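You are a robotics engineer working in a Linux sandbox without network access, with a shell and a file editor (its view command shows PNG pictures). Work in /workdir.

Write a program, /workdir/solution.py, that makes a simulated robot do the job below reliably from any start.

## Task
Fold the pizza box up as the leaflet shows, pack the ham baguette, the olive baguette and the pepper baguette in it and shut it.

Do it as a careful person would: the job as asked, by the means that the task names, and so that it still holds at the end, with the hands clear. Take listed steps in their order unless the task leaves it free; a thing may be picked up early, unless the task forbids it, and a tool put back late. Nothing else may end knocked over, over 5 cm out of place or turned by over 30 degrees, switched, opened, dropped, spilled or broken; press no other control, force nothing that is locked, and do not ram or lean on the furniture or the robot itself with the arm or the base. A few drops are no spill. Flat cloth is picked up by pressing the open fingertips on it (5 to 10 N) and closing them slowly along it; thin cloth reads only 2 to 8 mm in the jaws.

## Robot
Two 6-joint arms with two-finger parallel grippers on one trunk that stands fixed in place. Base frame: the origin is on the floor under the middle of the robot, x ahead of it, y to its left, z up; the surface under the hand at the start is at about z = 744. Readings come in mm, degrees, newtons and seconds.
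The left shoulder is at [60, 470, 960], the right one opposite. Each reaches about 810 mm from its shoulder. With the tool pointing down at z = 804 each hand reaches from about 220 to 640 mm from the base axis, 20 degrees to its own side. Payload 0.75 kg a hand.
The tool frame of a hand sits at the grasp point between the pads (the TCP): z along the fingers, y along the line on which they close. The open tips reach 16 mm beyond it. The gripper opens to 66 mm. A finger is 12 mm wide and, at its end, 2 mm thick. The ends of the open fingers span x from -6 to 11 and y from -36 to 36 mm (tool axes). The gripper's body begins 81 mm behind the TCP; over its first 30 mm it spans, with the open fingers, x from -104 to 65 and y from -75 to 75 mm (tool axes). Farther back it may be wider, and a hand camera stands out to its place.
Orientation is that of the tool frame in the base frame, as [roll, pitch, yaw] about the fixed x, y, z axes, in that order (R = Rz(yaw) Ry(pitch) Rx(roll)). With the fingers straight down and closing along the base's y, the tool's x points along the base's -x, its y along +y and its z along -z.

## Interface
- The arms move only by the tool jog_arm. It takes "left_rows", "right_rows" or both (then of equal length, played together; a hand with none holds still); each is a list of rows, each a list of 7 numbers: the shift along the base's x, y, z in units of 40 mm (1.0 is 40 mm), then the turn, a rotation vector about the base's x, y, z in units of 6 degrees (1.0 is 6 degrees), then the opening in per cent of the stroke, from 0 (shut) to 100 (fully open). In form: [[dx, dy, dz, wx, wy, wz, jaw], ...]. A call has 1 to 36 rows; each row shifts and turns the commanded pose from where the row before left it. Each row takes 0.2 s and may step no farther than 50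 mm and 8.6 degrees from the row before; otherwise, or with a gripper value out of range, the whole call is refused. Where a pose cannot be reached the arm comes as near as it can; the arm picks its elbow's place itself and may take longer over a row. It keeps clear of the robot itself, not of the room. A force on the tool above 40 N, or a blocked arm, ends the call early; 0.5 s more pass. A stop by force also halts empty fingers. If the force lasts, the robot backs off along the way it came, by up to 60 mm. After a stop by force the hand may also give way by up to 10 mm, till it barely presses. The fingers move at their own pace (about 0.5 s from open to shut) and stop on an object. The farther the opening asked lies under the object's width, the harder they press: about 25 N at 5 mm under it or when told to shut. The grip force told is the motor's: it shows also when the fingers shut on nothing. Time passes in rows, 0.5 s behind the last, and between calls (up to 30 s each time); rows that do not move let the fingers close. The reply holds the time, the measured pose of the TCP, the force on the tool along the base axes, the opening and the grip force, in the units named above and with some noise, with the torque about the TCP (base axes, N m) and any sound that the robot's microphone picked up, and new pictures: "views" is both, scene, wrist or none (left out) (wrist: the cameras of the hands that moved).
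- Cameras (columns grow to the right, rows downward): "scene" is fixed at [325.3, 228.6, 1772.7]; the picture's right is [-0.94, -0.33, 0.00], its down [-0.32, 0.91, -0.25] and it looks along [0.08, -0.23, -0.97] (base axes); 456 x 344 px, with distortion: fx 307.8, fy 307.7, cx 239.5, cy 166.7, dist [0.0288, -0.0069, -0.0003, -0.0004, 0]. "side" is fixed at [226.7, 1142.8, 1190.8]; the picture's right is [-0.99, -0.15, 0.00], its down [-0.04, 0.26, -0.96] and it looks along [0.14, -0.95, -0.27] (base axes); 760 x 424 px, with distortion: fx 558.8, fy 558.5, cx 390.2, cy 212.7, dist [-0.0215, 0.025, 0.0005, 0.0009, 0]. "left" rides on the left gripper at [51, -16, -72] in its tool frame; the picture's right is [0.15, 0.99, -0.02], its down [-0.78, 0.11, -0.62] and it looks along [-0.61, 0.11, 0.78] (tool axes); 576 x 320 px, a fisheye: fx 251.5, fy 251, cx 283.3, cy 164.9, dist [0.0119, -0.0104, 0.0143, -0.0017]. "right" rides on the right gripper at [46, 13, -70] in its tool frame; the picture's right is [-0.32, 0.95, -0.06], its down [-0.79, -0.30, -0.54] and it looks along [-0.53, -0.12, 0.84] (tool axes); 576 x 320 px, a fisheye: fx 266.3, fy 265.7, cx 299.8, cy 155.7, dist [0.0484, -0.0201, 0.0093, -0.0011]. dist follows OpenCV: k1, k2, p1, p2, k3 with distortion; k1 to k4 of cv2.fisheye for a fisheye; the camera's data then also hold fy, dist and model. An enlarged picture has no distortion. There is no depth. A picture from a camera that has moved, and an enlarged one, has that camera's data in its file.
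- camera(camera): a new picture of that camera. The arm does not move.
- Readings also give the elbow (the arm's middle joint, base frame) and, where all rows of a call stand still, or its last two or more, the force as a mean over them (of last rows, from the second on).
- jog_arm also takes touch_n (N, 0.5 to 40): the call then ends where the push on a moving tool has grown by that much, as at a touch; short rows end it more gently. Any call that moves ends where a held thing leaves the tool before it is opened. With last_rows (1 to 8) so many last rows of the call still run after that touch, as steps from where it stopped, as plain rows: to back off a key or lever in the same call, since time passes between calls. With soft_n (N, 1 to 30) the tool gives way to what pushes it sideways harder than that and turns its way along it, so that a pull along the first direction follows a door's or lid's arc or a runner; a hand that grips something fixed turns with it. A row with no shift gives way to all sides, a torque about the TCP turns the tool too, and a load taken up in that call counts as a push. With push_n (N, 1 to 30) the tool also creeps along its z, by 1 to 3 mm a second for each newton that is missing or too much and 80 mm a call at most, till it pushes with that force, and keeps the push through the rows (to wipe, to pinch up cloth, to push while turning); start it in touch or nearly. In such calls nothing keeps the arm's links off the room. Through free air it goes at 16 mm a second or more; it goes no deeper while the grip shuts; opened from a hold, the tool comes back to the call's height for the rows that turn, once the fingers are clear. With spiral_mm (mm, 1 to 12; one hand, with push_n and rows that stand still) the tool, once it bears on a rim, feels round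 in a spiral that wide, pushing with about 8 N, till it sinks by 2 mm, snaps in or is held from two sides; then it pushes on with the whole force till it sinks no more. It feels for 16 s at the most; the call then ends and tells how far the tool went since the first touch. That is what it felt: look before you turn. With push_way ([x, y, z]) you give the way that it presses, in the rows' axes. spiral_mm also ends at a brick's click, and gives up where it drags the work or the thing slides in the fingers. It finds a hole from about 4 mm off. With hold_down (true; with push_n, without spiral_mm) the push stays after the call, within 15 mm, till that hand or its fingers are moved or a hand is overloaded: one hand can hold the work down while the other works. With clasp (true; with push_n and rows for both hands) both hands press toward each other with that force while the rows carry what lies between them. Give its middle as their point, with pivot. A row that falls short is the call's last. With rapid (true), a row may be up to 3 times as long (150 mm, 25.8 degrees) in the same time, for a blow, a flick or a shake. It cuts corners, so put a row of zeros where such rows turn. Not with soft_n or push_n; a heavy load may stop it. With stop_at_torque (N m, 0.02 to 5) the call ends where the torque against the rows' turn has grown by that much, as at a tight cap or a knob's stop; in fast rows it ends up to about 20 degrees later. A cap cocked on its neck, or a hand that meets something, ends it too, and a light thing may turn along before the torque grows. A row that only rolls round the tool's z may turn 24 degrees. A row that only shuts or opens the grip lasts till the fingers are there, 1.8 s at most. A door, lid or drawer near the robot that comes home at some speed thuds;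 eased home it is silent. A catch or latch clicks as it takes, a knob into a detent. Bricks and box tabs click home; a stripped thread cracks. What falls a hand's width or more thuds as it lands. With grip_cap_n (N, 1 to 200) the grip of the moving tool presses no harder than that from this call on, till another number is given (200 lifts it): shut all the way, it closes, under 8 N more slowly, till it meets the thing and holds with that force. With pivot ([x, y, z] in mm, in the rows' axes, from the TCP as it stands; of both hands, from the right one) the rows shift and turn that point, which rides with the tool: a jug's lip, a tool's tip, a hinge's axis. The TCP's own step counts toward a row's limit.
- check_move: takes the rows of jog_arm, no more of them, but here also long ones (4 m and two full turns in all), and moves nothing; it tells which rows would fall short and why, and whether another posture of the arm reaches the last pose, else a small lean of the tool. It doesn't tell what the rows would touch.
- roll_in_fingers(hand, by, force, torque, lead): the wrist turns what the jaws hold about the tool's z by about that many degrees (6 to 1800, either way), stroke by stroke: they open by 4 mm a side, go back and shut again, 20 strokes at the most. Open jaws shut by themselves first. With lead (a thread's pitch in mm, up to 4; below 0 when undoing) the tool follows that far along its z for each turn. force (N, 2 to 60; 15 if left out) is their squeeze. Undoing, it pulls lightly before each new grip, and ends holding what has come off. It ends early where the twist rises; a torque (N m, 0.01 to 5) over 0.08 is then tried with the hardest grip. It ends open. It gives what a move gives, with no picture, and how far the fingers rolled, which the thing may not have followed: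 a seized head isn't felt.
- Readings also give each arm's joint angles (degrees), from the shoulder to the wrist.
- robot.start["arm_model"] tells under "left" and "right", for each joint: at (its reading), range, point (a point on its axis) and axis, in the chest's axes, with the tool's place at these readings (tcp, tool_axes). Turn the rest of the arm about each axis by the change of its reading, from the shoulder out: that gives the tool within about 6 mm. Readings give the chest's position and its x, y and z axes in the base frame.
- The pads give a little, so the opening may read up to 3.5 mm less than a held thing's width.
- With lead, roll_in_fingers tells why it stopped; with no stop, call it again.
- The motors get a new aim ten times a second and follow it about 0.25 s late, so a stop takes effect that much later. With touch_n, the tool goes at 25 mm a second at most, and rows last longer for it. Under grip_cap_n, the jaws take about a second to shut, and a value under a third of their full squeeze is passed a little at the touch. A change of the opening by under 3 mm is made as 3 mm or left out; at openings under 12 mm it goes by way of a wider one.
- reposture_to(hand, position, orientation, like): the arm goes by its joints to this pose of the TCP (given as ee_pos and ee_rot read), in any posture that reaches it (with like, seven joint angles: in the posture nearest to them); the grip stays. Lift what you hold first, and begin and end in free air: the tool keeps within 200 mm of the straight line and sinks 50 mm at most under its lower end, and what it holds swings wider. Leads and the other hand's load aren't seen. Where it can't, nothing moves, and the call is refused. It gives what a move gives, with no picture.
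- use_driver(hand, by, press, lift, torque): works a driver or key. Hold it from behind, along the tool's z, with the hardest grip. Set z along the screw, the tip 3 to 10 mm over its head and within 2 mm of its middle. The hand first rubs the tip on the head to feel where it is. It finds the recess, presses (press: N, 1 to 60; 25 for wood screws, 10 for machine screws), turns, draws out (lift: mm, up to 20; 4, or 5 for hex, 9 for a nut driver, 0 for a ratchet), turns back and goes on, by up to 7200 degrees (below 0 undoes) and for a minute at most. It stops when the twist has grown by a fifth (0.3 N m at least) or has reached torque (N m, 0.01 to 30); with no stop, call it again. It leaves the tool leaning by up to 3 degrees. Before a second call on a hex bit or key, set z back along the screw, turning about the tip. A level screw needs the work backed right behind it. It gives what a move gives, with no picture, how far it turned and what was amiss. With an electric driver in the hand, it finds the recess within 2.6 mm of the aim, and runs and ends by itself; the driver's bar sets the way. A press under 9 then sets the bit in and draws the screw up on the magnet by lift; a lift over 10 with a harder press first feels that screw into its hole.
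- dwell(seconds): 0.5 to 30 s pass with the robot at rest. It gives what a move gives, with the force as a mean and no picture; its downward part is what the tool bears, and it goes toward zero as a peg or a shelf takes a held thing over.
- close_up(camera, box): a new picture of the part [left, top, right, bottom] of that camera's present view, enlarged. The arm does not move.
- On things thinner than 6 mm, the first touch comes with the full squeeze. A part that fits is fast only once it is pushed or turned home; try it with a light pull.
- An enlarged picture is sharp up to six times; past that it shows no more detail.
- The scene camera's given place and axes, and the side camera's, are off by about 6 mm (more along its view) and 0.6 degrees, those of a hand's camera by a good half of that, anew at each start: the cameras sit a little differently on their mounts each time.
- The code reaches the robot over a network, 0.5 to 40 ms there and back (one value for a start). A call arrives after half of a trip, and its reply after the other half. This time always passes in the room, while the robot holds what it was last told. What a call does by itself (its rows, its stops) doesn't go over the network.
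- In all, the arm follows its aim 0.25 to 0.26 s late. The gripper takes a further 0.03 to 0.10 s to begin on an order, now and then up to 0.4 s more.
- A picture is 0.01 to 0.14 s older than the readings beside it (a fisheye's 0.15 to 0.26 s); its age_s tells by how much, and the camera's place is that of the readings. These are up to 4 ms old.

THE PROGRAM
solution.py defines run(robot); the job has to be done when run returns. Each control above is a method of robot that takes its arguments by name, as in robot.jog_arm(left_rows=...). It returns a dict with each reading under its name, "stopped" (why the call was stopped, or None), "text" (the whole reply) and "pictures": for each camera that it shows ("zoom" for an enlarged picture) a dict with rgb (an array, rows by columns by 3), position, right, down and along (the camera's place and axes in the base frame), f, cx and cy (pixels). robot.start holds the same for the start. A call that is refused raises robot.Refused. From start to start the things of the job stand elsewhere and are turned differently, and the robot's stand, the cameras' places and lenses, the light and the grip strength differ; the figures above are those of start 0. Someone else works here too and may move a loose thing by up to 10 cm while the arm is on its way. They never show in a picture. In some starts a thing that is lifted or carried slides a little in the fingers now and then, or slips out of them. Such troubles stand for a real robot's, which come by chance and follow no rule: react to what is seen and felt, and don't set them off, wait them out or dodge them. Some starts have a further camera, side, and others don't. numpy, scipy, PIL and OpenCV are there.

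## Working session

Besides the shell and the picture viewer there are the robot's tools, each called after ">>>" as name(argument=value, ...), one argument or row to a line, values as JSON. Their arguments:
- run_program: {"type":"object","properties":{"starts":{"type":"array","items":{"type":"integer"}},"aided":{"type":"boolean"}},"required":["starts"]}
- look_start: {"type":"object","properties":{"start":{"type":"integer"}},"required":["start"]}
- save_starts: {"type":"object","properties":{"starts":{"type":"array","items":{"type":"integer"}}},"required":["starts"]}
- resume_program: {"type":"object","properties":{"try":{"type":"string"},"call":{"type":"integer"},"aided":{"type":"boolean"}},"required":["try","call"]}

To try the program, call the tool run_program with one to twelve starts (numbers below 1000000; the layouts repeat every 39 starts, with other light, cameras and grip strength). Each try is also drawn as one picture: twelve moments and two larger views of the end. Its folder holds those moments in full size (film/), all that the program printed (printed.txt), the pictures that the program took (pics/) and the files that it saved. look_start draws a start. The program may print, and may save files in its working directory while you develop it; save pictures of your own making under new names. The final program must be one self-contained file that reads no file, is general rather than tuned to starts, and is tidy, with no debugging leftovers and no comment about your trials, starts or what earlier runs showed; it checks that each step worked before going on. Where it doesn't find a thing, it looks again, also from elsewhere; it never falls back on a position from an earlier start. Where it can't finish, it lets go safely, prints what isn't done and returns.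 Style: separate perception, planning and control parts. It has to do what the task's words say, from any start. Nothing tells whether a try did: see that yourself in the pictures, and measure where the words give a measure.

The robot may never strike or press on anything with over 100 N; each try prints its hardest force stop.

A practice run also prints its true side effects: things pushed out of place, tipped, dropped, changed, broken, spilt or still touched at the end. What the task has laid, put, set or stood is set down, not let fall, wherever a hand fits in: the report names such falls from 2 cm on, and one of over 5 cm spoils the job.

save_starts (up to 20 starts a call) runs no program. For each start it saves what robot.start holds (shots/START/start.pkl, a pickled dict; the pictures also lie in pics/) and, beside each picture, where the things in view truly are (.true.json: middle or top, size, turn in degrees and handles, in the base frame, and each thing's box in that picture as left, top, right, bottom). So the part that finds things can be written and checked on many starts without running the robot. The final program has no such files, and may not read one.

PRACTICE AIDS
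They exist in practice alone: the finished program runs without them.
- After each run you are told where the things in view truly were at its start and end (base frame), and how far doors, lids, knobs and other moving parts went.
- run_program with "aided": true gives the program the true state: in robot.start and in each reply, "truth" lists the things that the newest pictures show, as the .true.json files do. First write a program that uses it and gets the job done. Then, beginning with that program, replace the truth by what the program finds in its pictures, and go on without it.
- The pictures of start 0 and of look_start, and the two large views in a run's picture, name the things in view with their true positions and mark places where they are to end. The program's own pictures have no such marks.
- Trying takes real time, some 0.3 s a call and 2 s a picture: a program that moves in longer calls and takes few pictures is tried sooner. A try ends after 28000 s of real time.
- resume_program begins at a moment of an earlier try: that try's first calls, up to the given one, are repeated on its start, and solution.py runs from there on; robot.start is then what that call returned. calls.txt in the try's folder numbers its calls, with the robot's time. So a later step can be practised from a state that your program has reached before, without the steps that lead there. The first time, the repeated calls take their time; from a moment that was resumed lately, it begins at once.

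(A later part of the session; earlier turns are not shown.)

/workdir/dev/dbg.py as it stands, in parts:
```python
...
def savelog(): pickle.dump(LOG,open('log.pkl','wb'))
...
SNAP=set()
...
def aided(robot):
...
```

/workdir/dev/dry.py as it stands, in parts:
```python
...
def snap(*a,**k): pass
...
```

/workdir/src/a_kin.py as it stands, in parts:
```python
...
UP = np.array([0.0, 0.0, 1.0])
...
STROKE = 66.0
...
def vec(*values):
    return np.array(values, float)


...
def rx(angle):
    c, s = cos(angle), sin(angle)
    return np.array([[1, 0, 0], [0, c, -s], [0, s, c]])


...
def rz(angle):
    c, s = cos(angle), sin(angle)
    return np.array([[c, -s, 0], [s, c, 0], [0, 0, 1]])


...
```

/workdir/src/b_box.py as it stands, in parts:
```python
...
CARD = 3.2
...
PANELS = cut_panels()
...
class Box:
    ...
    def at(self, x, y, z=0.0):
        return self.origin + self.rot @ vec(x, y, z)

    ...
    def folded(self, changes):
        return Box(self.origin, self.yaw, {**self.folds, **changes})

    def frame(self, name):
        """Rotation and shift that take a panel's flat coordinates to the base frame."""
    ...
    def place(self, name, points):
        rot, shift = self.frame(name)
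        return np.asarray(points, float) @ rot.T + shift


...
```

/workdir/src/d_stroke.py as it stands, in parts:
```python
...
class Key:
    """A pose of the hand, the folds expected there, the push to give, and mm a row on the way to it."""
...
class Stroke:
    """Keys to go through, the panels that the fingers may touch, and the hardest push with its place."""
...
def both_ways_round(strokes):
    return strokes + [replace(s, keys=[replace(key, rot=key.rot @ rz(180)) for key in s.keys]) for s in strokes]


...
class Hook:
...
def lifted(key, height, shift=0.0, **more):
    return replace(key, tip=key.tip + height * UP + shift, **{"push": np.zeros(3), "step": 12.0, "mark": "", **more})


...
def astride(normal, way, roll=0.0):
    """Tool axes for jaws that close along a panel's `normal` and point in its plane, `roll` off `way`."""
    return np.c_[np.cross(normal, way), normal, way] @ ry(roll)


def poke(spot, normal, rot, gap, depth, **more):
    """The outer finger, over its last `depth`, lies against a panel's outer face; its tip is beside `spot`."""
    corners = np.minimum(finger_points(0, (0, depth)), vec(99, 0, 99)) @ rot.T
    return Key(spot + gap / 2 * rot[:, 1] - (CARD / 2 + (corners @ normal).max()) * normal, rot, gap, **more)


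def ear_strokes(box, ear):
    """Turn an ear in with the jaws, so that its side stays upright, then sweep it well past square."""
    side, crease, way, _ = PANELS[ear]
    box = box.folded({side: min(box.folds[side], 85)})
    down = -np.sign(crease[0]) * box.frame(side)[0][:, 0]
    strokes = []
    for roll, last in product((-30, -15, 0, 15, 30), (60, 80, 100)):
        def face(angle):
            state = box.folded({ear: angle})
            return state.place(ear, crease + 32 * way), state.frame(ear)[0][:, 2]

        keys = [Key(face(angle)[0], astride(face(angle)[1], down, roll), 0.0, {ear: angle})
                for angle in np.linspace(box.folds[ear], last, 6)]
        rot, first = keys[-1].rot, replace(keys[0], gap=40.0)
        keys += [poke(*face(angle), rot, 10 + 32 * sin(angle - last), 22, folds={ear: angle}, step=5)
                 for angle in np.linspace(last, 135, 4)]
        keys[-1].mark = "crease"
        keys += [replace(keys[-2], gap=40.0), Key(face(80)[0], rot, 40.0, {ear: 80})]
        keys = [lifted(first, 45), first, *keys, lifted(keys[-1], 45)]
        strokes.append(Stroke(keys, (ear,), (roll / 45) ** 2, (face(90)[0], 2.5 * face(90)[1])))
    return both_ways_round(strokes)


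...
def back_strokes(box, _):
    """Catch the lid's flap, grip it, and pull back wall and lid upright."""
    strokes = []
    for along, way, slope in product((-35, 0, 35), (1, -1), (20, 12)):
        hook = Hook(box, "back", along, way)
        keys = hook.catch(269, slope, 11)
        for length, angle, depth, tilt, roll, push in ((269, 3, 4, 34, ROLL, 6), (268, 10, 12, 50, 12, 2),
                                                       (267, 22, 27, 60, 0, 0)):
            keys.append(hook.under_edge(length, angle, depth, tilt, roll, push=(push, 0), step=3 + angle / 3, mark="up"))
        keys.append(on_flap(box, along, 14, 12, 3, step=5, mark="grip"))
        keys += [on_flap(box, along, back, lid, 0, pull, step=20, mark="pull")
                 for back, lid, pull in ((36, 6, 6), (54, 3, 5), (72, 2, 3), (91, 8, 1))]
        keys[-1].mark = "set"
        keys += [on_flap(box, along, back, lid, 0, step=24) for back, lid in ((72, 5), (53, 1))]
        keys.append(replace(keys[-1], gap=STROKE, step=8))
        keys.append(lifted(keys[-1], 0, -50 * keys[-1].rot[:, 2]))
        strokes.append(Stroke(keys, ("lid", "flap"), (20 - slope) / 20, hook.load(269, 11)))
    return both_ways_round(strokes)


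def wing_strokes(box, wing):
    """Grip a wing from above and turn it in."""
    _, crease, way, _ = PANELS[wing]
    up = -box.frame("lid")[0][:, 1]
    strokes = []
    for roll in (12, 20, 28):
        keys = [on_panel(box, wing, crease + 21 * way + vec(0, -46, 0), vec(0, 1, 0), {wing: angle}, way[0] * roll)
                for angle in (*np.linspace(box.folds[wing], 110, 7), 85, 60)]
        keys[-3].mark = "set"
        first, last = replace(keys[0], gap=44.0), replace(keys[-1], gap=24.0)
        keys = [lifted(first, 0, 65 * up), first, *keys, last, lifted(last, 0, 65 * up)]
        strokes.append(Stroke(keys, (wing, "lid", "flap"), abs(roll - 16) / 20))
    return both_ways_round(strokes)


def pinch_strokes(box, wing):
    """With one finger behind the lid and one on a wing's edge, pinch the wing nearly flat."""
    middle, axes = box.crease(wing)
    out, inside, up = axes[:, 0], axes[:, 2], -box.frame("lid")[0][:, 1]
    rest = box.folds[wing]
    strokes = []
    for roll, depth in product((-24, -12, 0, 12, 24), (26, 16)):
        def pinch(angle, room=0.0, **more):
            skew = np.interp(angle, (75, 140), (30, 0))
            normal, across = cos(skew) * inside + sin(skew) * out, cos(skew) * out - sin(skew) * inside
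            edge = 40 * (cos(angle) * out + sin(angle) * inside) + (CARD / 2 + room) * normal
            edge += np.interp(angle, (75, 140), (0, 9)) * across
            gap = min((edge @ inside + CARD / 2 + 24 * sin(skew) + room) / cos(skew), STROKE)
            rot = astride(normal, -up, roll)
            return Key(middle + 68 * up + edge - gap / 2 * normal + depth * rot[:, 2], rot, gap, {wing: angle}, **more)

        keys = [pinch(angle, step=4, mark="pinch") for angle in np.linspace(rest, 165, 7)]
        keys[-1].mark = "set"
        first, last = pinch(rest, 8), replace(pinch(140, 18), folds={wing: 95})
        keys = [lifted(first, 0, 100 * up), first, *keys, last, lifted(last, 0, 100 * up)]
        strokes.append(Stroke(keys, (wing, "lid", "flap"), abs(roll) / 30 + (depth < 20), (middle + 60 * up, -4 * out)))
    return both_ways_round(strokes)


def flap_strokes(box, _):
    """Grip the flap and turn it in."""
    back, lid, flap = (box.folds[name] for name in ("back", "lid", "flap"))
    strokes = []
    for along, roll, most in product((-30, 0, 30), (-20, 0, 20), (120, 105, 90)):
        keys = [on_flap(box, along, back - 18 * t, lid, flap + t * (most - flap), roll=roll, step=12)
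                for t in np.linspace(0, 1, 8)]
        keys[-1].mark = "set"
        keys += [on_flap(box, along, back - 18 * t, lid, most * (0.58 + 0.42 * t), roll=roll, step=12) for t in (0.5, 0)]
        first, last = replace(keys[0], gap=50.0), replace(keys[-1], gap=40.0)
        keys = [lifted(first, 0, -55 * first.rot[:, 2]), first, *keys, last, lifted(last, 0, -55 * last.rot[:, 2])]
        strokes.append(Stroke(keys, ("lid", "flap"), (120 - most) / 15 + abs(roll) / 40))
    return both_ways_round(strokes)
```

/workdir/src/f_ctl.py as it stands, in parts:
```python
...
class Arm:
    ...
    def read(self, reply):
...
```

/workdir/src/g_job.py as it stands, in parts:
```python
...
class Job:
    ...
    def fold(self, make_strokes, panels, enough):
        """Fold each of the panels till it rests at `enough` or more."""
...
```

>>> resume_program(
  try="033_start12",
  call=69,
  aided=true,
)

```text
start 12: the program crashed; ended at 348 s after 64 calls; force stops 0; side effects: order box is still touched; picture: runs/041_start12/film.png
truly, at the start (base frame, mm): pizza box middle [404.0, -52.0, 733.0], turned -177.0 degrees; ham baguette middle [377.0, 336.0, 745.0], turned 61.0 degrees; pizza box inside top [404.0, -53.0, 734.0], turned -177.0 degrees; olive baguette middle [536.0, 302.0, 745.0], turned -81.0 degrees; pepper baguette middle [449.0, 300.0, 745.0], turned -126.0 degrees; pizza box right side middle [289.0, -58.0, 733.0], turned to 0.0 degrees (shut 90.0, open 0.0); pizza box right front ear middle [281.0, 64.0, 733.0], turned to -0.0 degrees (shut 90.0, open 0.0); pizza box right back ear middle [296.0, -178.0, 733.0], turned to 0.0 degrees (shut 90.0, open 0.0); baking tray middle [466.0, 314.0, 737.0], turned 85.0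 degrees; pizza box front wall middle [397.0, 69.0, 733.0], turned to -0.0 degrees (shut 90.0, open 0.0); pizza box back wall middle [411.0, -172.0, 733.0], turned to -0.0 degrees (shut 90.0, open 0.0); pizza box wall top middle [395.0, 96.0, 733.0], turned to -0.0 degrees (shut 90.0, open 0.0); pizza box inner wall middle [394.0, 123.0, 733.0], turned to 0.0 degrees (shut 90.0, open 0.0); pizza box left side middle [519.0, -45.0, 733.0], turned to 0.0 degrees (shut 90.0, open 0.0); pizza box right lid wing middle [313.0, -297.0, 733.0], turned to 0.0 degrees (shut 90.0, open 0.0); pizza box left front ear middle [512.0, 78.0, 733.0], turned to -0.0 degrees (shut 90.0, open 0.0)
truly, at the end (base frame, mm): pizza box middle [357.0, -95.0, 733.0], turned -174.0 degrees; ham baguette middle [377.0, 336.0, 745.0], turned 61.0 degrees; pizza box inside top [358.0, -97.0, 734.0], turned -174.0 degrees; olive baguette middle [536.0, 302.0, 745.0], turned -81.0 degrees; pepper baguette middle [449.0, 300.0, 745.0], turned -126.0 degrees; pizza box left side middle [449.0, -86.0, 757.0], turned to 88.5 degrees (shut 90.0, open 0.0); pizza box inner wall middle [349.0, -6.0, 758.0], turned to 99.9 degrees (shut 90.0, open 0.0); pizza box front wall middle [348.0, 1.0, 757.0], turned to 89.5 degrees (shut 90.0, open 0.0); pizza box left front ear middle [411.0, 4.0, 757.0], turned to 89.9 degrees (shut 90.0, open 0.0); pizza box wall top middle [348.0, -2.0, 781.0], turned to 79.1 degrees (shut 90.0, open 0.0); pizza box lid flap middle [386.0, -385.0, 877.0], turned to 0.0 degrees (shut 90.0, open 0.0); pizza box left back ear middle [434.0, -190.0, 757.0], turned to 71.1 degrees (shut 90.0, open 0.0); pizza box right side middle [266.0, -104.0, 757.0], turned to 88.5 degrees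 (shut 90.0, open 0.0); pizza box right front ear middle [286.0, -8.0, 757.0], turned to 89.9 degrees (shut 90.0, open 0.0); pizza box back wall middle [369.0, -215.0, 735.0], turned to 5.5 degrees (shut 90.0, open 0.0); pizza box right back ear middle [301.0, -202.0, 757.0], turned to 73.6 degrees (shut 90.0, open 0.0)
truly, parts that move: pizza box right side turns from 90 (shut) to 0 (open) degrees: 0 at the start, 0 to 91.7 on the way, 88.5 at the end; pizza box right front ear turns from 90 (shut) to 0 (open) degrees: -0 at the start, -0 to 110.3 on the way, 89.9 at the end; pizza box right back ear turns from 90 (shut) to 0 (open) degrees: 0 at the start, -12.7 to 127 on the way, 73.6 at the end; pizza box front wall turns from 90 (shut) to 0 (open) degrees: -0 at the start, -0 to 93.4 on the way, 89.5 at the end; pizza box back wall turns from 90 (shut) to 0 (open) degrees: -0 at the start, -0 to 22.2 on the way, 5.5 at the end; pizza box wall top turns from 90 (shut) to 0 (open) degrees: -0 at the start, -0 to 98.1 on the way, 79.1 at the end; pizza box inner wall turns from 90 (shut) to 0 (open) degrees: 0 at the start, 0 to 109.1 on the way, 99.9 at the end; pizza box left side turns from 90 (shut) to 0 (open) degrees: 0 at the start, 0 to 91.6 on the way, 88.5 at the end
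Traceback (most recent call last):
  File "solution.py", line 1231, in run
    job.fold(back_strokes,('back',),35)
    ~~~~~~~~^^^^^^^^^^^^^^^^^^^^^^^^^^^
  File "solution.py", line 1123, in fold
    raise Trouble(f"the {left[0]} panel does not stay folded")
<run_path>.Trouble: the back panel does not stay folded
```

```bash
cd /workdir && ./last 2 600 | grep -v "touch\|rolled" | cut -c1-200
```

```text
runs/041_start12
 plan front P=1 0.4s 0.1 [355. -90.] 7 left sc0.1 [-15. 208.] hold [-25. -66.] [-0. 0.7]
74 up t207 box=356,-89,6 Rs=78 Ls=82 Rfe=93 Lfe=93 Rbe=-13 Lbe=-39 fw=91 wt=18 iw=5 | 1 1 -1 w63 g0 p4
75 rim t208 box=356,-88,6 Rfe=106 Lfe=118 fw=93 wt=50 iw=10 | 1 3 -2 w40 g0 p8
76 rim t209 Rs=82 Rfe=108 Lfe=108 wt=64 | 1 1 -1 w25 g2 p12
77 crease t210 wt=65 | 1 -1 3 w23 g2 p16
84 inner t220 box=356,-89,6 Rs=86 Ls=86 Rfe=110 Lfe=110 fw=91 wt=76 iw=12 | 4 3 3 w39 g0 p7
85 inner t222 Rs=89 Ls=89 wt=80 iw=15 | 4 1 10 w36 g2 p8
86 inner t223 Rs=92 Ls=92 Rfe=102 Lfe=101 wt=76 iw=40 | 4 1 11 w30 g10 p5
 # 87 ['stopped in row 3 (left hand): the held thing left the tool; the commanded pose is now the measured one']
 # 88 ['stopped in row 2 (left hand): the held thing left the tool; the commanded pose is now the measured one']
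89 inner t227 box=357,-90,6 Rfe=90 Lfe=90 wt=98 iw=54 | 3 2 -1 w23 g4 p3
90 inner t228 | 2 3 2 w28 g8 p0
91 tabs t229 Rs=90 fw=89 wt=89 iw=73 | 3 -3 3 w20 g30 p0
92 end t231 wt=84 iw=81 | 3 -2 3 w18 g25 p5
93 end t233 wt=71 iw=109 | 3 3 4 w8 g31 p8
94 end t235 wt=75 iw=105 | 3 3 3 w9 g12 p8
 # 95 ['heard: click, click']
95 end t238 fw=90 wt=80 iw=101 | 3 3 -1 w9 g9 p8
97 end t241 | -0 3 -3 w30 g0 p0
 plan near back ear P=1 0.3s 2.7 [357. -90.] 6 right sc0 [-101. -124.] hold [25. 33.] [ 0. -0.3]
 plan far back ear P=1 0.3s 3.2 [357. -90.] 6 right sc0 [ 114. -118.] hold [0. 0.] [ 0.4 -0.2]
102 crease t258 box=356,-92,5 Rbe=127 | -0 -1 -0 w37 g0 p0
104 end t266 Rbe=74 | 0 -1 -1 w40 g0 p0
 plan far back ear P=1 0.3s 3.2 [356. -92.] 5 right sc0 [ 114. -118.] hold [0. 0.] [ 0.4 -0.2]
 plan far back ear P=773 3.9s 3.2 [356. -92.] 5 right sc0 [ 114. -118.] hold [0. 0.] [ 0.4 -0.2]
111 crease t295 box=356,-93,6 Ls=89 Lbe=123 | -0 -1 -2 w37 g1 p0
113 end t304 Lbe=71 | 1 -1 -1 w40 g0 p0
 plan lid P=1 0.3s 0.5 [356. -93.] 5 right sc0 [ 36. -343.] hold [25. 0.] [ 0.1 -0.5]
122 caught t326 | -1 3 -1 w66 g0 p11
123 up t328 bw=2 lid=2 | 0 3 -0 w66 g0 p6
124 up t330 bw=6 lid=6 | 1 1 1 w66 g0 p2
125 up t331 bw=12 lid=12 | 1 -2 -0 w66 g0 p0
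126 grip t333 box=357,-95,6 lid=14 flap=3 | -1 1 -1 w2 g33 p0
127 pull t334 box=358,-96,6 bw=14 lid=32 flap=-3 | -0 2 -5 w2 g33 p6
128 pull t336 box=358,-97,6 t2 lid=47 | -1 -0 -8 w2 g33 p5
129 pull t337 t4 Lbe=73 bw=15 lid=63 flap=-6 | -2 -3 -8 w2 g33 p3
130 set t339 box=359,-98,7 t6 lid=87 | 0 -8 -13 w2 g33 p1
132 end t348 box=357,-95,6 Lbe=71 bw=6 | 0 -0 -1 w66 g0 p0
133 end box 357,-95,6 Rs=88.5 Ls=88.5 Rfe=89.9 Lfe=89.9 Rbe=73.6 Lbe=71.1 fw=89.5 wt=79.1 iw=99.9 bw=5.5
    job.fold(back_strokes,('back',),35)
    ~~~~~~~~^^^^^^^^^^^^^^^^^^^^^^^^^^^
  File "solution.py", line 1123, in fold
    raise Trouble(f"the {left[0]} panel does not stay folded")
<run_path>.Trouble: the back panel does not stay folded
```

View /tmp/m.png

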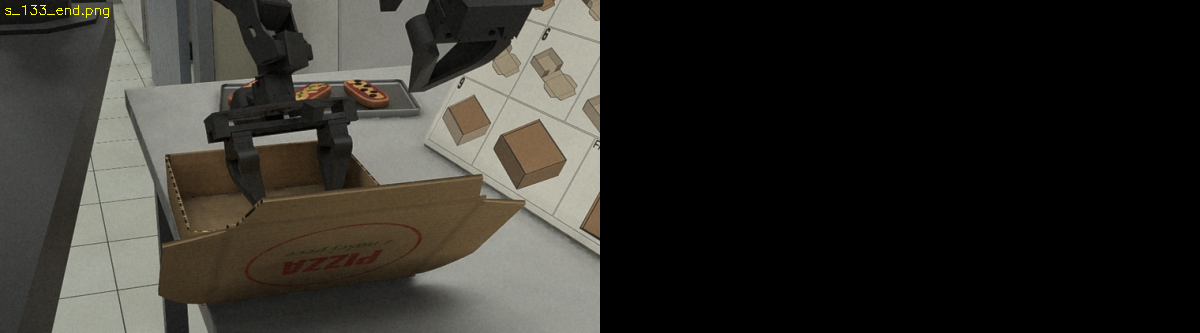

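```bash
cd /workdir && python3 - <<'E'
import re
p='src/d_stroke.py'; s=open(p).read()
s=s.replace("for angle in np.linspace(last, 135, 4)]","for angle in np.linspace(last, 135 if \"front\" in ear else 160, 5)]")
s=s.replace("keys += [replace(keys[-2], gap=40.0), Key(face(80)[0], rot, 40.0, {ear: 80})]","keys += [replace(keys[-3], gap=40.0), Key(face(85)[0], rot, 40.0, {ear: 85})]")
open(p,'w').write(s)
E
cat > dev/e17.py <<'E'
def run(robot):
    try:
        job=aided(robot)
        job.fold(ear_strokes,('near back ear','far back ear'),80)
        job.fold(back_strokes,('back',),35)
        snap(job.rig,'back',job.box.at(0,-100,100),500)
        job.fold(wing_strokes,('near wing','far wing'),45)
        job.fold(pinch_strokes,('near wing','far wing'),86)
        job.fold(flap_strokes,('flap',),45)
    finally:
        snap(job.rig,'end',job.box.at(0,-100,100),500); savelog()
E
RES=041:97 ./mk dev/e17.py && T=4 ./dry; cat dev/dry.py
```

```text
 plan far wing P=1 0.3s 4.1 [343.  10.] 7 right sc1.8 [  88. -186.] hold [-25. -66.] [-0.2 -0.4]
 plan far wing P=901 2.1s 2.6 [343.  10.] -20 right sc0.0 [  94. -182.] hold [-25. -66.] [-0.2 -0.4]
 plan far wing P=1 0.3s 1.1 [343.  10.] -20 right sc0.0 [  94. -182.] hold [  0. -66.] [ 0.1 -0.5]
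 plan lid P=1 0.3s 1.3 [343.  10.] -20 right sc1.0 [ -30. -226.] hold [  0. -33.] [ 0.1 -0.5]
# kinematic dry run of solution.py: catches reach errors and typos
import sys,os,pickle,numpy as np
from dev.u import start,truth
n=int(sys.argv[1]) if len(sys.argv)>1 else 12
os.makedirs(f'/tmp/dry/{n}',exist_ok=True); src=open('/workdir/solution.py').read(); os.chdir(f'/tmp/dry/{n}')
exec(compile(src,'/workdir/solution.py','exec'))
T=[0]
class Fake:
    def __init__(s):
        s.start=start(n); t=truth(n)
        if os.path.exists('/workdir/dev/rooms.pkl'):
            for k,v in pickle.load(open('/workdir/dev/rooms.pkl','rb'))[n].items(): t.setdefault(k,v)
        s.start['truth']=list(t.values()) if RESUME is None else []
    def __getattr__(s,k):
        def f(**kw):
            T[0]+=kw.get('seconds',0)+(k=='jog_arm')*(.5+.2*len(kw.get('left_rows',kw.get('right_rows',[]))))
            return dict(text='',time=T[0],stopped=None,pictures=dict(s.start['pictures'],zoom=s.start['pictures']['scene']))
        return f
_play=Rig.play
def play(self,paths,**kw):
    kw.pop('free',None); _play(self,paths,**kw)
    for a in paths: a.q_read=a.q_aim.copy(); a.width=a.gap
Rig.play=play
MAX={}
_rk=Job.run_keys
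def rk(self,w,keys,*a):
    _rk(self,w,keys,*a)
    for k in keys:
        for p,v in k.folds.items(): MAX[p]=max(MAX.get(p,0),v)
    self.box=self.box.folded({p:90 if p in('front','rim','inner') else .57*v for p,v in MAX.items()})
    if 'inner' in MAX: self.box=self.box.folded({p:89 for p in('far','near','far front ear','near front ear')})
Job.run_keys=rk; Job.note=lambda *a:None
_tl=truelook
def truelook(self):
    if self.box is None:
        if RESUME is None: _tl(self)
        else: self.box=Box(*EXTRA['box'],TF)
def snap(*a,**k): pass
try: run(Fake()); print('dry ok',len(LOG),'calls',round(T[0]),'s')
finally: print(open('out.txt').read(),end='')
```

>>> resume_program(
  try="041_start12",
  call=97,
  aided=true,
)

```text
start 12: the program crashed; ended at 357 s after 38 calls; force stops 0; side effects: order box is still touched; picture: runs/042_start12/film.png
truly, at the start (base frame, mm): pizza box middle [404.0, -52.0, 733.0], turned -177.0 degrees; ham baguette middle [377.0, 336.0, 745.0], turned 61.0 degrees; pizza box inside top [404.0, -53.0, 734.0], turned -177.0 degrees; olive baguette middle [536.0, 302.0, 745.0], turned -81.0 degrees; pepper baguette middle [449.0, 300.0, 745.0], turned -126.0 degrees; pizza box right side middle [289.0, -58.0, 733.0], turned to 0.0 degrees (shut 90.0, open 0.0); pizza box right front ear middle [281.0, 64.0, 733.0], turned to -0.0 degrees (shut 90.0, open 0.0); pizza box right back ear middle [296.0, -178.0, 733.0], turned to 0.0 degrees (shut 90.0, open 0.0); baking tray middle [466.0, 314.0, 737.0], turned 85.0 degrees; pizza box front wall middle [397.0, 69.0, 733.0], turned to -0.0 degrees (shut 90.0, open 0.0); pizza box back wall middle [411.0, -172.0, 733.0], turned to -0.0 degrees (shut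 90.0, open 0.0); pizza box wall top middle [395.0, 96.0, 733.0], turned to -0.0 degrees (shut 90.0, open 0.0); pizza box inner wall middle [394.0, 123.0, 733.0], turned to 0.0 degrees (shut 90.0, open 0.0); pizza box left side middle [519.0, -45.0, 733.0], turned to 0.0 degrees (shut 90.0, open 0.0); pizza box right lid wing middle [313.0, -297.0, 733.0], turned to 0.0 degrees (shut 90.0, open 0.0); pizza box left front ear middle [512.0, 78.0, 733.0], turned to -0.0 degrees (shut 90.0, open 0.0)
truly, at the end (base frame, mm): pizza box middle [357.0, -7.0, 733.0], turned -168.0 degrees; ham baguette middle [377.0, 336.0, 745.0], turned 61.0 degrees; pizza box inside top [358.0, -8.0, 734.0], turned -168.0 degrees; olive baguette middle [536.0, 302.0, 745.0], turned -81.0 degrees; pepper baguette middle [449.0, 300.0, 745.0], turned -126.0 degrees; pizza box right side middle [267.0, -26.0, 757.0], turned to 88.6 degrees (shut 90.0, open 0.0); pizza box inner wall middle [338.0, 81.0, 758.0], turned to 99.7 degrees (shut 90.0, open 0.0); pizza box front wall middle [336.0, 88.0, 757.0], turned to 89.5 degrees (shut 90.0, open 0.0); pizza box wall top middle [337.0, 85.0, 781.0], turned to 79.3 degrees (shut 90.0, open 0.0); pizza box right front ear middle [276.0, 71.0, 757.0], turned to 89.9 degrees (shut 90.0, open 0.0); pizza box right back ear middle [313.0, -110.0, 757.0], turned to 94.2 degrees (shut 90.0, open 0.0); pizza box lid flap middle [421.0, -293.0, 887.0], turned to -0.8 degrees (shut 90.0, open 0.0); pizza box left side middle [447.0, 13.0, 757.0], turned to 88.6 degrees (shut 90.0, open 0.0); pizza box back wall middle [383.0, -121.0, 745.0], turned to 29.8 degrees (shut 90.0, open 0.0); pizza box left front ear middle [399.0, 98.0, 757.0], turned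 to 89.8 degrees (shut 90.0, open 0.0); pizza box left back ear middle [441.0, -82.0, 757.0], turned to 93.2 degrees (shut 90.0, open 0.0)
truly, parts that move: pizza box right side turns from 90 (shut) to 0 (open) degrees: 0 at the start, 0 to 91.7 on the way, 88.6 at the end; pizza box right front ear turns from 90 (shut) to 0 (open) degrees: -0 at the start, -0 to 110.3 on the way, 89.9 at the end; pizza box right back ear turns from 90 (shut) to 0 (open) degrees: 0 at the start, -12.7 to 160.9 on the way, 94.2 at the end; pizza box front wall turns from 90 (shut) to 0 (open) degrees: -0 at the start, -0 to 93.4 on the way, 89.5 at the end; pizza box back wall turns from 90 (shut) to 0 (open) degrees: -0 at the start, -0 to 74.9 on the way, 29.8 at the end; pizza box wall top turns from 90 (shut) to 0 (open) degrees: -0 at the start, -0 to 98.1 on the way, 79.3 at the end; pizza box inner wall turns from 90 (shut) to 0 (open) degrees: 0 at the start, 0 to 109.1 on the way, 99.7 at the end; pizza box left side turns from 90 (shut) to 0 (open) degrees: 0 at the start, 0 to 91.6 on the way, 88.6 at the end
Traceback (most recent call last):
  File "solution.py", line 1230, in run
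    job.fold(back_strokes,('back',),35)
    ~~~~~~~~^^^^^^^^^^^^^^^^^^^^^^^^^^^
  File "solution.py", line 1123, in fold
    raise Trouble(f"the {left[0]} panel does not stay folded")
<run_path>.Trouble: the back panel does not stay folded
```

```bash
cd /workdir && ./last 2 600 | grep -v "touch\|rolled" | cut -c1-200
```

```text
runs/042_start12
 plan near back ear P=1 0.3s 8.2 [357. -90.] 6 right sc0 [-101. -124.] hold [25. 0.] [ 0.1 -0.7]
 plan far back ear P=1 0.2s 6.2 [357. -90.] 6 right sc0 [ 114. -118.] hold [-25. 33.] [ 0. -0.3]
 plan near back ear P=756 4.3s 5.8 [357. 10.] 15 right sc0 [-101. -124.] hold [50. 0.] [0. 0.]
 plan far back ear P=756 1.7s 6.2 [357. -90.] 6 right sc0 [ 114. -118.] hold [-25. 33.] [ 0. -0.3]
103 crease t267 box=356,-94,5 Rs=89 Ls=89 Rfe=90 Lfe=90 Rbe=-13 Lbe=159 fw=90 wt=79 iw=100 | -1 -1 -2 w41 g0 p0
105 end t275 Lbe=93 | -1 -2 -1 w41 g0 p0
 plan near back ear P=1 0.2s None
 plan near back ear P=789 4.1s 5.8 [356. 6.] 14 right sc0 [-101. -124.] hold [50. 0.] [0. 0.]
 plan near back ear P=1 0.4s 4.2 [354. -3.] 12 right sc0 [-101. -124.] hold [50. 0.] [0. 0.]
114 crease t312 box=355,-5,12 Rbe=161 | 2 -2 0 w42 g0 p0
116 end t321 Rbe=94 | -0 0 -0 w41 g0 p0
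 plan lid P=1 0.3s 0.6 [355. -5.] 12 right sc0 [ -34. -343.] hold [-25. 0.] [-0.1 -0.2]
124 caught t335 | -2 4 -1 w66 g0 p11
125 up t337 bw=2 lid=2 | -1 4 -1 w66 g0 p6
126 up t339 bw=6 | 0 0 -0 w66 g0 p2
127 up t340 bw=12 | 0 -2 -1 w66 g0 p0
128 grip t342 box=357,-7,12 lid=12 flap=4 | -2 1 -1 w2 g33 p0
129 pull t343 bw=31 | -1 -0 -2 w2 g32 p6
130 pull t345 bw=45 | -1 -1 -1 w2 g33 p5
131 pull t346 bw=58 lid=18 flap=-2 | -1 -1 1 w2 g34 p3
132 set t348 bw=74 lid=28 | -3 0 1 w2 g34 p1
134 end t357 bw=30 | -1 -0 -1 w66 g0 p0
135 end box 357,-7,12 Rs=88.6 Ls=88.6 Rfe=89.9 Lfe=89.8 Rbe=94.2 Lbe=93.2 fw=89.5 wt=79.3 iw=99.7 bw=29.8 flap=-0.8
    job.fold(back_strokes,('back',),35)
    ~~~~~~~~^^^^^^^^^^^^^^^^^^^^^^^^^^^
  File "solution.py", line 1123, in fold
    raise Trouble(f"the {left[0]} panel does not stay folded")
<run_path>.Trouble: the back panel does not stay folded
```

View /tmp/m.png

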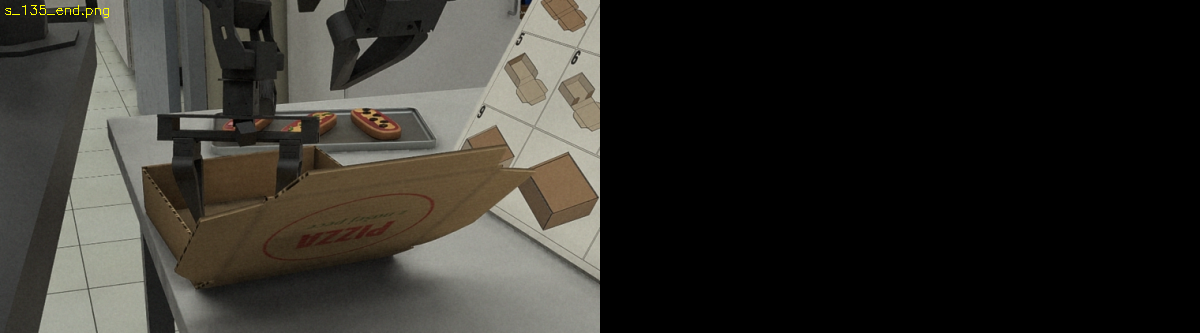

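```bash
cd /workdir && python3 - <<'E'
p='src/d_stroke.py'; s=open(p).read()
s=s.replace("((36, 6, 6), (54, 3, 5), (72, 2, 3), (91, 8, 1))","((36, 6, 6), (54, 3, 7), (72, 2, 8), (91, 6, 8))")
s=s.replace("else 160, 5)","else 152, 5)")
open(p,'w').write(s)
E
sed -i "s/('back',),35/('back',),25/" dev/e17.py
RES=042:116 ./mk dev/e17.py && T=40 ./dry | cut -c1-100 | awk 'NR==1||/P=1 /'
```

```text
dry ok 185 calls 163 s
 plan lid P=1 0.4s 0.4 [354.  -3.] 12 right sc0.0 [   1. -343.] hold [0. 0.] [-0.1 -0.2]
 plan near wing P=1 0.3s 0.3 [354.  -3.] 12 right sc0.2 [-108. -198.] hold [-50.   0.] [0. 0.]
 plan far wing P=1 0.0s None
 plan far wing P=1 0.0s None
 plan far wing P=1 0.3s 1.1 [354.  -3.] 3 right sc0.6 [ 108. -198.] hold [-50.   0.] [0. 0.]
 plan near wing P=1 0.3s 1.1 [354.  -3.] 3 right sc0.0 [ -94. -182.] hold [-25. -66.] [-0.1 -0.5]
 plan far wing P=1 0.3s 4.1 [354.  -3.] 3 right sc1.8 [  88. -186.] hold [-25. -66.] [-0.1 -0.5]
 plan far wing P=1 0.3s 4.1 [354.  -3.] 3 right sc1.8 [  88. -186.] hold [-25. -66.] [-0.1 -0.5]
 plan far wing P=1 0.3s 1.1 [342.  22.] -15 right sc0.0 [  94. -182.] hold [  0. -66.] [ 0.  -0.3]
 plan lid P=1 0.3s 1.4 [342.  22.] -15 right sc1.0 [ -30. -226.] hold [  0. -33.] [ 0.  -0.5]
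```

>>> resume_program(
  try="042_start12",
  call=116,
  aided=true,
)

```text
start 12: the program crashed; ended at 462 s after 60 calls; force stops 0; side effects: order box is still touched; picture: runs/043_start12/film.png
truly, at the start (base frame, mm): pizza box middle [404.0, -52.0, 733.0], turned -177.0 degrees; ham baguette middle [377.0, 336.0, 745.0], turned 61.0 degrees; pizza box inside top [404.0, -53.0, 734.0], turned -177.0 degrees; olive baguette middle [536.0, 302.0, 745.0], turned -81.0 degrees; pepper baguette middle [449.0, 300.0, 745.0], turned -126.0 degrees; pizza box right side middle [289.0, -58.0, 733.0], turned to 0.0 degrees (shut 90.0, open 0.0); pizza box right front ear middle [281.0, 64.0, 733.0], turned to -0.0 degrees (shut 90.0, open 0.0); pizza box right back ear middle [296.0, -178.0, 733.0], turned to 0.0 degrees (shut 90.0, open 0.0); baking tray middle [466.0, 314.0, 737.0], turned 85.0 degrees; pizza box front wall middle [397.0, 69.0, 733.0], turned to -0.0 degrees (shut 90.0, open 0.0); pizza box back wall middle [411.0, -172.0, 733.0], turned to -0.0 degrees (shut 90.0, open 0.0); pizza box wall top middle [395.0, 96.0, 733.0], turned to -0.0 degrees (shut 90.0, open 0.0); pizza box inner wall middle [394.0, 123.0, 733.0], turned to 0.0 degrees (shut 90.0, open 0.0); pizza box left side middle [519.0, -45.0, 733.0], turned to 0.0 degrees (shut 90.0, open 0.0); pizza box right lid wing middle [313.0, -297.0, 733.0], turned to 0.0 degrees (shut 90.0, open 0.0); pizza box left front ear middle [512.0, 78.0, 733.0], turned to -0.0 degrees (shut 90.0, open 0.0)
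truly, at the end (base frame, mm): pizza box middle [357.0, -11.0, 733.0], turned -168.0 degrees; ham baguette middle [377.0, 336.0, 745.0], turned 61.0 degrees; pizza box inside top [357.0, -13.0, 734.0], turned -168.0 degrees; olive baguette middle [536.0, 302.0, 745.0], turned -81.0 degrees; pepper baguette middle [449.0, 300.0, 745.0], turned -126.0 degrees; pizza box right back ear middle [312.0, -114.0, 757.0], turned to 94.1 degrees (shut 90.0, open 0.0); pizza box back wall middle [381.0, -124.0, 747.0], turned to 36.7 degrees (shut 90.0, open 0.0); pizza box lid flap middle [420.0, -308.0, 874.0], turned to -1.3 degrees (shut 90.0, open 0.0); pizza box left back ear middle [440.0, -87.0, 757.0], turned to 93.2 degrees (shut 90.0, open 0.0); pizza box right side middle [267.0, -30.0, 757.0], turned to 88.6 degrees (shut 90.0, open 0.0); pizza box left side middle [447.0, 8.0, 757.0], turned to 88.7 degrees (shut 90.0, open 0.0); pizza box inner wall middle [338.0, 77.0, 758.0], turned to 99.6 degrees (shut 90.0, open 0.0); pizza box right lid wing middle [306.0, -231.0, 828.0], turned to 61.9 degrees (shut 90.0, open 0.0); pizza box wall top middle [337.0, 80.0, 781.0], turned to 79.4 degrees (shut 90.0, open 0.0); pizza box front wall middle [337.0, 84.0, 757.0], turned to 89.5 degrees (shut 90.0, open 0.0); pizza box lid middle [401.0, -217.0, 812.0], turned to -2.7 degrees (shut 90.0, open 0.0)
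truly, parts that move: pizza box right side turns from 90 (shut) to 0 (open) degrees: 0 at the start, 0 to 88.8 on the way, 88.6 at the end; pizza box right front ear turns from 90 (shut) to 0 (open) degrees: -0 at the start, -0 to 89.9 on the way, 89.8 at the end; pizza box right back ear turns from 90 (shut) to 0 (open) degrees: 0 at the start, -12.6 to 160.9 on the way, 94.1 at the end; pizza box front wall turns from 90 (shut) to 0 (open) degrees: -0 at the start, -0 to 89.5 on the way, 89.5 at the end; pizza box back wall turns from 90 (shut) to 0 (open) degrees: -0 at the start, -0 to 89.8 on the way, 36.7 at the end; pizza box wall top turns from 90 (shut) to 0 (open) degrees: -0 at the start, -0 to 79.4 on the way, 79.4 at the end; pizza box inner wall turns from 90 (shut) to 0 (open) degrees: 0 at the start, 0 to 99.7 on the way, 99.6 at the end; pizza box left side turns from 90 (shut) to 0 (open) degrees: 0 at the start, 0 to 91.6 on the way, 88.7 at the end
Traceback (most recent call last):
  File "solution.py", line 1233, in run
    job.fold(pinch_strokes,('near wing','far wing'),86)
    ~~~~~~~~^^^^^^^^^^^^^^^^^^^^^^^^^^^^^^^^^^^^^^^^^^^
  File "solution.py", line 1123, in fold
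    raise Trouble(f"the {left[0]} panel does not stay folded")
<run_path>.Trouble: the near wing panel does not stay folded
```

```bash
cd /workdir && ./last 2 600 | grep -v "touch\|rolled" | cut -c1-200
```

```text
runs/043_start12
 plan lid P=1 0.4s 0.4 [355. -5.] 12 right sc0 [ 1. -343.] hold [0. 0.] [-0.1 -0.2]
124 caught t335 | -1 1 -1 w66 g0 p11
125 up t337 bw=2 lid=2 | -1 2 -1 w66 g0 p6
126 up t339 bw=6 lid=6 | -0 1 0 w66 g0 p2
127 up t341 bw=12 lid=11 | -0 -2 -1 w66 g0 p0
128 grip t342 box=356,-5,12 flap=4 | -2 1 -1 w2 g33 p0
129 pull t344 bw=32 | -1 -0 -1 w2 g33 p6
130 pull t345 bw=47 | -1 -1 -1 w2 g33 p7
131 pull t346 box=357,-6,13 bw=66 lid=10 flap=-1 | -0 -1 1 w2 g33 p8
132 set t348 bw=89 | -2 0 2 w2 g33 p8
134 end t357 box=357,-6,12 bw=35 lid=-1 | -1 0 0 w66 g0 p0
135 back box 357,-6,12 Rs=88.6 Ls=88.6 Rfe=89.9 Rbe=94.2 Lbe=93.2 fw=89.5 wt=79.3 iw=99.7 bw=34.9 lid=-0.8
 plan near wing P=1 0.3s 0.3 [357. -6.] 12 right sc0.2 [-108. -250.] hold [-50. 0.] [0. 0.]
 plan far wing P=1 0.3s 0.3 [357. -6.] 12 right sc0.2 [ 108. -250.] hold [-50. 0.] [0. 0.]
140 set t375 box=356,-6,12 bw=37 Lw=107 flap=-9 | 2 -0 -1 w2 g32 p0
142 end t384 Lw=62 flap=-1 | 0 -0 0 w24 g0 p0
 plan near wing P=1 0.3s 0.3 [356. -6.] 12 right sc0.2 [-108. -249.] hold [-50. 0.] [0. 0.]
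147 set t401 box=356,-8,12 bw=35 Rw=107 | 1 0 -0 w2 g32 p0
149 end t411 box=356,-9,11 Rw=62 | -1 0 -0 w24 g0 p0
 plan near wing P=1 0.3s 1.8 [356. -9.] 11 right sc0 [ -94. -239.] hold [-25. -66.] [-0.2 -0.4]
 plan far wing P=1 0.3s 4.9 [356. -9.] 11 right sc1.4 [ 92. -246.] hold [-25. -66.] [-0.2 -0.4]
154 pinch t424 box=356,-10,12 | -1 -2 -0 w58 g0 p0
155 pinch t425 | 0 -2 1 w61 g0 p0
156 pinch t426 | -0 -2 0 w53 g0 p0
157 pinch t427 | -1 -2 0 w45 g0 p0
158 pinch t428 lid=-3 | -0 -3 -0 w35 g0 p0
159 pinch t429 | 0 -2 0 w25 g0 p0
160 set t430 bw=37 | 0 -2 0 w14 g0 p0
162 end t438 | -0 -0 1 w64 g0 p0
 plan near wing P=1 0.3s 1.8 [356. -10.] 12 right sc0 [ -94. -237.] hold [-25. -66.] [-0.2 -0.4]
 plan far wing P=1 0.3s 4.9 [356. -10.] 12 right sc1.4 [ 92. -245.] hold [-25. -66.] [-0.2 -0.4]
167 pinch t448 box=357,-11,12 | -0 -3 -0 w58 g0 p0
168 pinch t449 | -0 -2 -0 w61 g0 p0
169 pinch t450 | -0 -2 0 w53 g0 p0
170 pinch t451 | -0 -2 0 w45 g0 p0
171 pinch t452 flap=-3 | -0 -3 -1 w35 g0 p0
172 pinch t453 flap=-2 | 0 -2 0 w25 g0 p0
173 set t454 | 0 -2 1 w14 g0 p0
175 end t462 | -0 0 0 w65 g0 p0
176 end box 357,-11,12 Rs=88.6 Ls=88.7 Rfe=89.8 Rbe=94.1 Lbe=93.2 fw=89.5 wt=79.4 iw=99.6 bw=36.7 Rw=61.9 flap=-1.3
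    job.fold(pinch_strokes,('near wing','far wing'),86)
    ~~~~~~~~^^^^^^^^^^^^^^^^^^^^^^^^^^^^^^^^^^^^^^^^^^^
  File "solution.py", line 1123, in fold
    raise Trouble(f"the {left[0]} panel does not stay folded")
<run_path>.Trouble: the near wing panel does not stay folded
```

View /tmp/m.png

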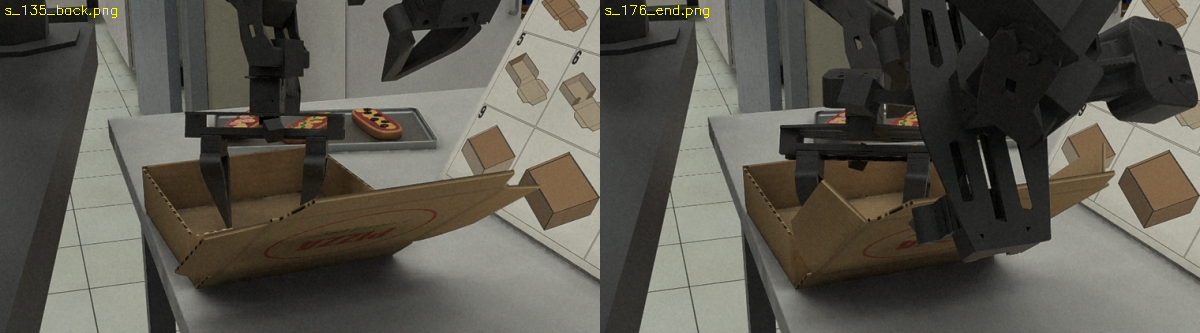

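```bash
cd /workdir && python3 - <<'E'
p='src/d_stroke.py'; s=open(p).read()
a=s.index('def pinch_strokes'); b=s.index('def flap_strokes')
s=s[:a]+s[b:]+'''

def pinch_strokes(box, panel):
    """One finger pushes a wing or the flap over while the other slips behind the lid; they pinch it nearly flat."""
    _, crease, way, _ = PANELS[panel]
    middle, lid = box.crease(panel)[0], box.frame("lid")[0]
    if panel == "flap":
        variants = [(vec(x, 0, 0), rx(tilt) @ rz(roll), abs(roll) / 40 + abs(tilt - 10) / 30)
                    for x, tilt, roll in product((-30, 0, 30), (10, -5), (-20, 0, 20))]
    else:
        variants = [(vec(0, -48, 0), rz(way[0] * roll), abs(roll - 25) / 40) for roll in (-10, 5, 20, 35, 50)]
    strokes = []
    for along, swing, cost in variants:
        rot = lid @ swing @ astride(-UP, vec(0, 1, 0))

        def pinch(angle, room, **more):
            state = box.folded({panel: angle})
            tip = poke(state.place(panel, crease + along + 29 * way), state.frame(panel)[0][:, 2], rot, 0, 24).tip
            gap = min(((tip - middle) @ lid[:, 2] + CARD / 2 + room) / swing[2, 2], STROKE)
            return Key(tip + gap / 2 * rot[:, 1], rot, gap, {panel: angle}, step=4, **more)

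        rest = min(box.folds[panel], 85)
        keys = [pinch(angle, room, push=-push * lid @ way, mark="pinch") for angle, room, push in
                ((rest, 16, 0), (90, 16, 4), (105, 14, 6), (120, 2, 6), (138, 0, 5), (156, 0, 3))]
        keys[-1].mark = "set"
        first, last = lifted(keys[0], 0, 10 * lid @ way), lifted(pinch(90, 12), 0, 8 * lid @ way)
        keys = [lifted(first, 0, -50 * rot[:, 2]), first, *keys, pinch(120, 2), last, lifted(last, 0, -60 * rot[:, 2])]
        strokes.append(Stroke(keys, (panel, "lid", "flap"), cost, (middle + lid @ along, -6 * lid @ way)))
    return both_ways_round(strokes)
'''
s=s.replace("(*np.linspace(box.folds[wing], 110, 7), 85, 60)","(*np.linspace(box.folds[wing], 118, 7), 90, 66)")
open(p,'w').write(s)
E
cat > dev/e18.py <<'E'
def run(robot):
    try:
        job=aided(robot); SNAP.add('set')
        job.fold(pinch_strokes,('near wing','far wing'),84)
        job.fold(flap_strokes,('flap',),45)
        job.fold(pinch_strokes,('flap',),84)
    finally:
        snap(job.rig,'end',job.box.at(0,-100,100),500); savelog()
E
RES=043:149 ./mk dev/e18.py && T=40 ./dry | cut -c1-100
```

```text
dry ok 192 calls 98 s
 plan near wing P=1 0.3s 3.1 [356.  -6.] 12 right sc0.1 [-122. -251.] hold [-25. -66.] [-0.2 -0.4]
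 plan far wing P=1 0.3s 3.4 [356.  -6.] 12 right sc0.5 [ 127. -252.] hold [-25. -66.] [-0.2 -0.4]
 plan near wing P=875 2.2s 3.1 [356.  -6.] 12 right sc0.1 [-122. -251.] hold [-25. -66.] [-0.2 -0.4]
 plan far wing P=875 2.0s 3.4 [356.  -6.] 12 right sc0.5 [ 127. -252.] hold [-25. -66.] [-0.2 -0.4]
 plan far wing P=1 0.3s 3.4 [356.  -6.] 12 right sc0.5 [ 127. -252.] hold [-25. -66.] [-0.2 -0.4]
 plan far wing P=884 1.9s 3.4 [356.  -6.] 12 right sc0.5 [ 127. -252.] hold [-25. -66.] [-0.2 -0.4]
 plan lid P=1 0.3s 0.0 [356.  -6.] 12 right sc0.0 [ -30. -297.] hold [-50.   0.] [0. 0.]
 plan flap P=1 0.3s 0.0 [356.  -6.] 12 right sc0.0 [   0. -329.] hold [  0. -33.] [-0.1 -0.2]
```

>>> resume_program(
  try="043_start12",
  call=149,
  aided=true,
)

```text
start 12: the program crashed; ended at 467 s after 27 calls; force stops 0; side effects: order box is still touched; picture: runs/044_start12/film.png
truly, at the start (base frame, mm): pizza box middle [404.0, -52.0, 733.0], turned -177.0 degrees; ham baguette middle [377.0, 336.0, 745.0], turned 61.0 degrees; pizza box inside top [404.0, -53.0, 734.0], turned -177.0 degrees; olive baguette middle [536.0, 302.0, 745.0], turned -81.0 degrees; pepper baguette middle [449.0, 300.0, 745.0], turned -126.0 degrees; pizza box right side middle [289.0, -58.0, 733.0], turned to 0.0 degrees (shut 90.0, open 0.0); pizza box right front ear middle [281.0, 64.0, 733.0], turned to -0.0 degrees (shut 90.0, open 0.0); pizza box right back ear middle [296.0, -178.0, 733.0], turned to 0.0 degrees (shut 90.0, open 0.0); baking tray middle [466.0, 314.0, 737.0], turned 85.0 degrees; pizza box front wall middle [397.0, 69.0, 733.0], turned to -0.0 degrees (shut 90.0, open 0.0); pizza box back wall middle [411.0, -172.0, 733.0], turned to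 -0.0 degrees (shut 90.0, open 0.0); pizza box wall top middle [395.0, 96.0, 733.0], turned to -0.0 degrees (shut 90.0, open 0.0); pizza box inner wall middle [394.0, 123.0, 733.0], turned to 0.0 degrees (shut 90.0, open 0.0); pizza box left side middle [519.0, -45.0, 733.0], turned to 0.0 degrees (shut 90.0, open 0.0); pizza box right lid wing middle [313.0, -297.0, 733.0], turned to 0.0 degrees (shut 90.0, open 0.0); pizza box left front ear middle [512.0, 78.0, 733.0], turned to -0.0 degrees (shut 90.0, open 0.0)
truly, at the end (base frame, mm): pizza box middle [353.0, -13.0, 733.0], turned -163.0 degrees; ham baguette middle [377.0, 336.0, 745.0], turned 61.0 degrees; pizza box inside top [354.0, -15.0, 734.0], turned -163.0 degrees; olive baguette middle [536.0, 302.0, 745.0], turned -81.0 degrees; pepper baguette middle [449.0, 300.0, 745.0], turned -126.0 degrees; pizza box right back ear middle [317.0, -119.0, 757.0], turned to 94.1 degrees (shut 90.0, open 0.0); pizza box back wall middle [387.0, -125.0, 746.0], turned to 33.3 degrees (shut 90.0, open 0.0); pizza box left back ear middle [442.0, -82.0, 757.0], turned to 93.1 degrees (shut 90.0, open 0.0); pizza box right side middle [265.0, -40.0, 757.0], turned to 88.6 degrees (shut 90.0, open 0.0); pizza box right lid wing middle [320.0, -242.0, 821.0], turned to 52.9 degrees (shut 90.0, open 0.0); pizza box left side middle [441.0, 14.0, 757.0], turned to 88.7 degrees (shut 90.0, open 0.0); pizza box lid flap middle [443.0, -309.0, 865.0], turned to -1.3 degrees (shut 90.0, open 0.0); pizza box inner wall middle [327.0, 73.0, 758.0], turned to 99.6 degrees (shut 90.0, open 0.0); pizza box wall top middle [326.0, 76.0, 781.0], turned to 79.4 degrees (shut 90.0, open 0.0); pizza box front wall middle [325.0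, 79.0, 757.0], turned to 89.5 degrees (shut 90.0, open 0.0); pizza box lid middle [415.0, -219.0, 807.0], turned to -1.6 degrees (shut 90.0, open 0.0)
truly, parts that move: pizza box right side turns from 90 (shut) to 0 (open) degrees: 0 at the start, 0 to 88.6 on the way, 88.6 at the end; pizza box right front ear turns from 90 (shut) to 0 (open) degrees: -0 at the start, -0 to -0 on the way, -0 at the end; pizza box right back ear turns from 90 (shut) to 0 (open) degrees: 0 at the start, 0 to 94.2 on the way, 94.1 at the end; pizza box front wall turns from 90 (shut) to 0 (open) degrees: -0 at the start, -0 to 89.5 on the way, 89.5 at the end; pizza box back wall turns from 90 (shut) to 0 (open) degrees: -0 at the start, -0 to 89.8 on the way, 33.3 at the end; pizza box wall top turns from 90 (shut) to 0 (open) degrees: -0 at the start, -0 to 79.4 on the way, 79.4 at the end; pizza box inner wall turns from 90 (shut) to 0 (open) degrees: 0 at the start, 0 to 99.7 on the way, 99.6 at the end; pizza box left side turns from 90 (shut) to 0 (open) degrees: 0 at the start, 0 to 88.7 on the way, 88.7 at the end
Traceback (most recent call last):
  File "solution.py", line 1234, in run
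    job.fold(pinch_strokes,('near wing','far wing'),84)
    ~~~~~~~~^^^^^^^^^^^^^^^^^^^^^^^^^^^^^^^^^^^^^^^^^^^
  File "solution.py", line 1128, in fold
    raise Trouble(f"the {left[0]} panel does not stay folded")
<run_path>.Trouble: the near wing panel does not stay folded
```

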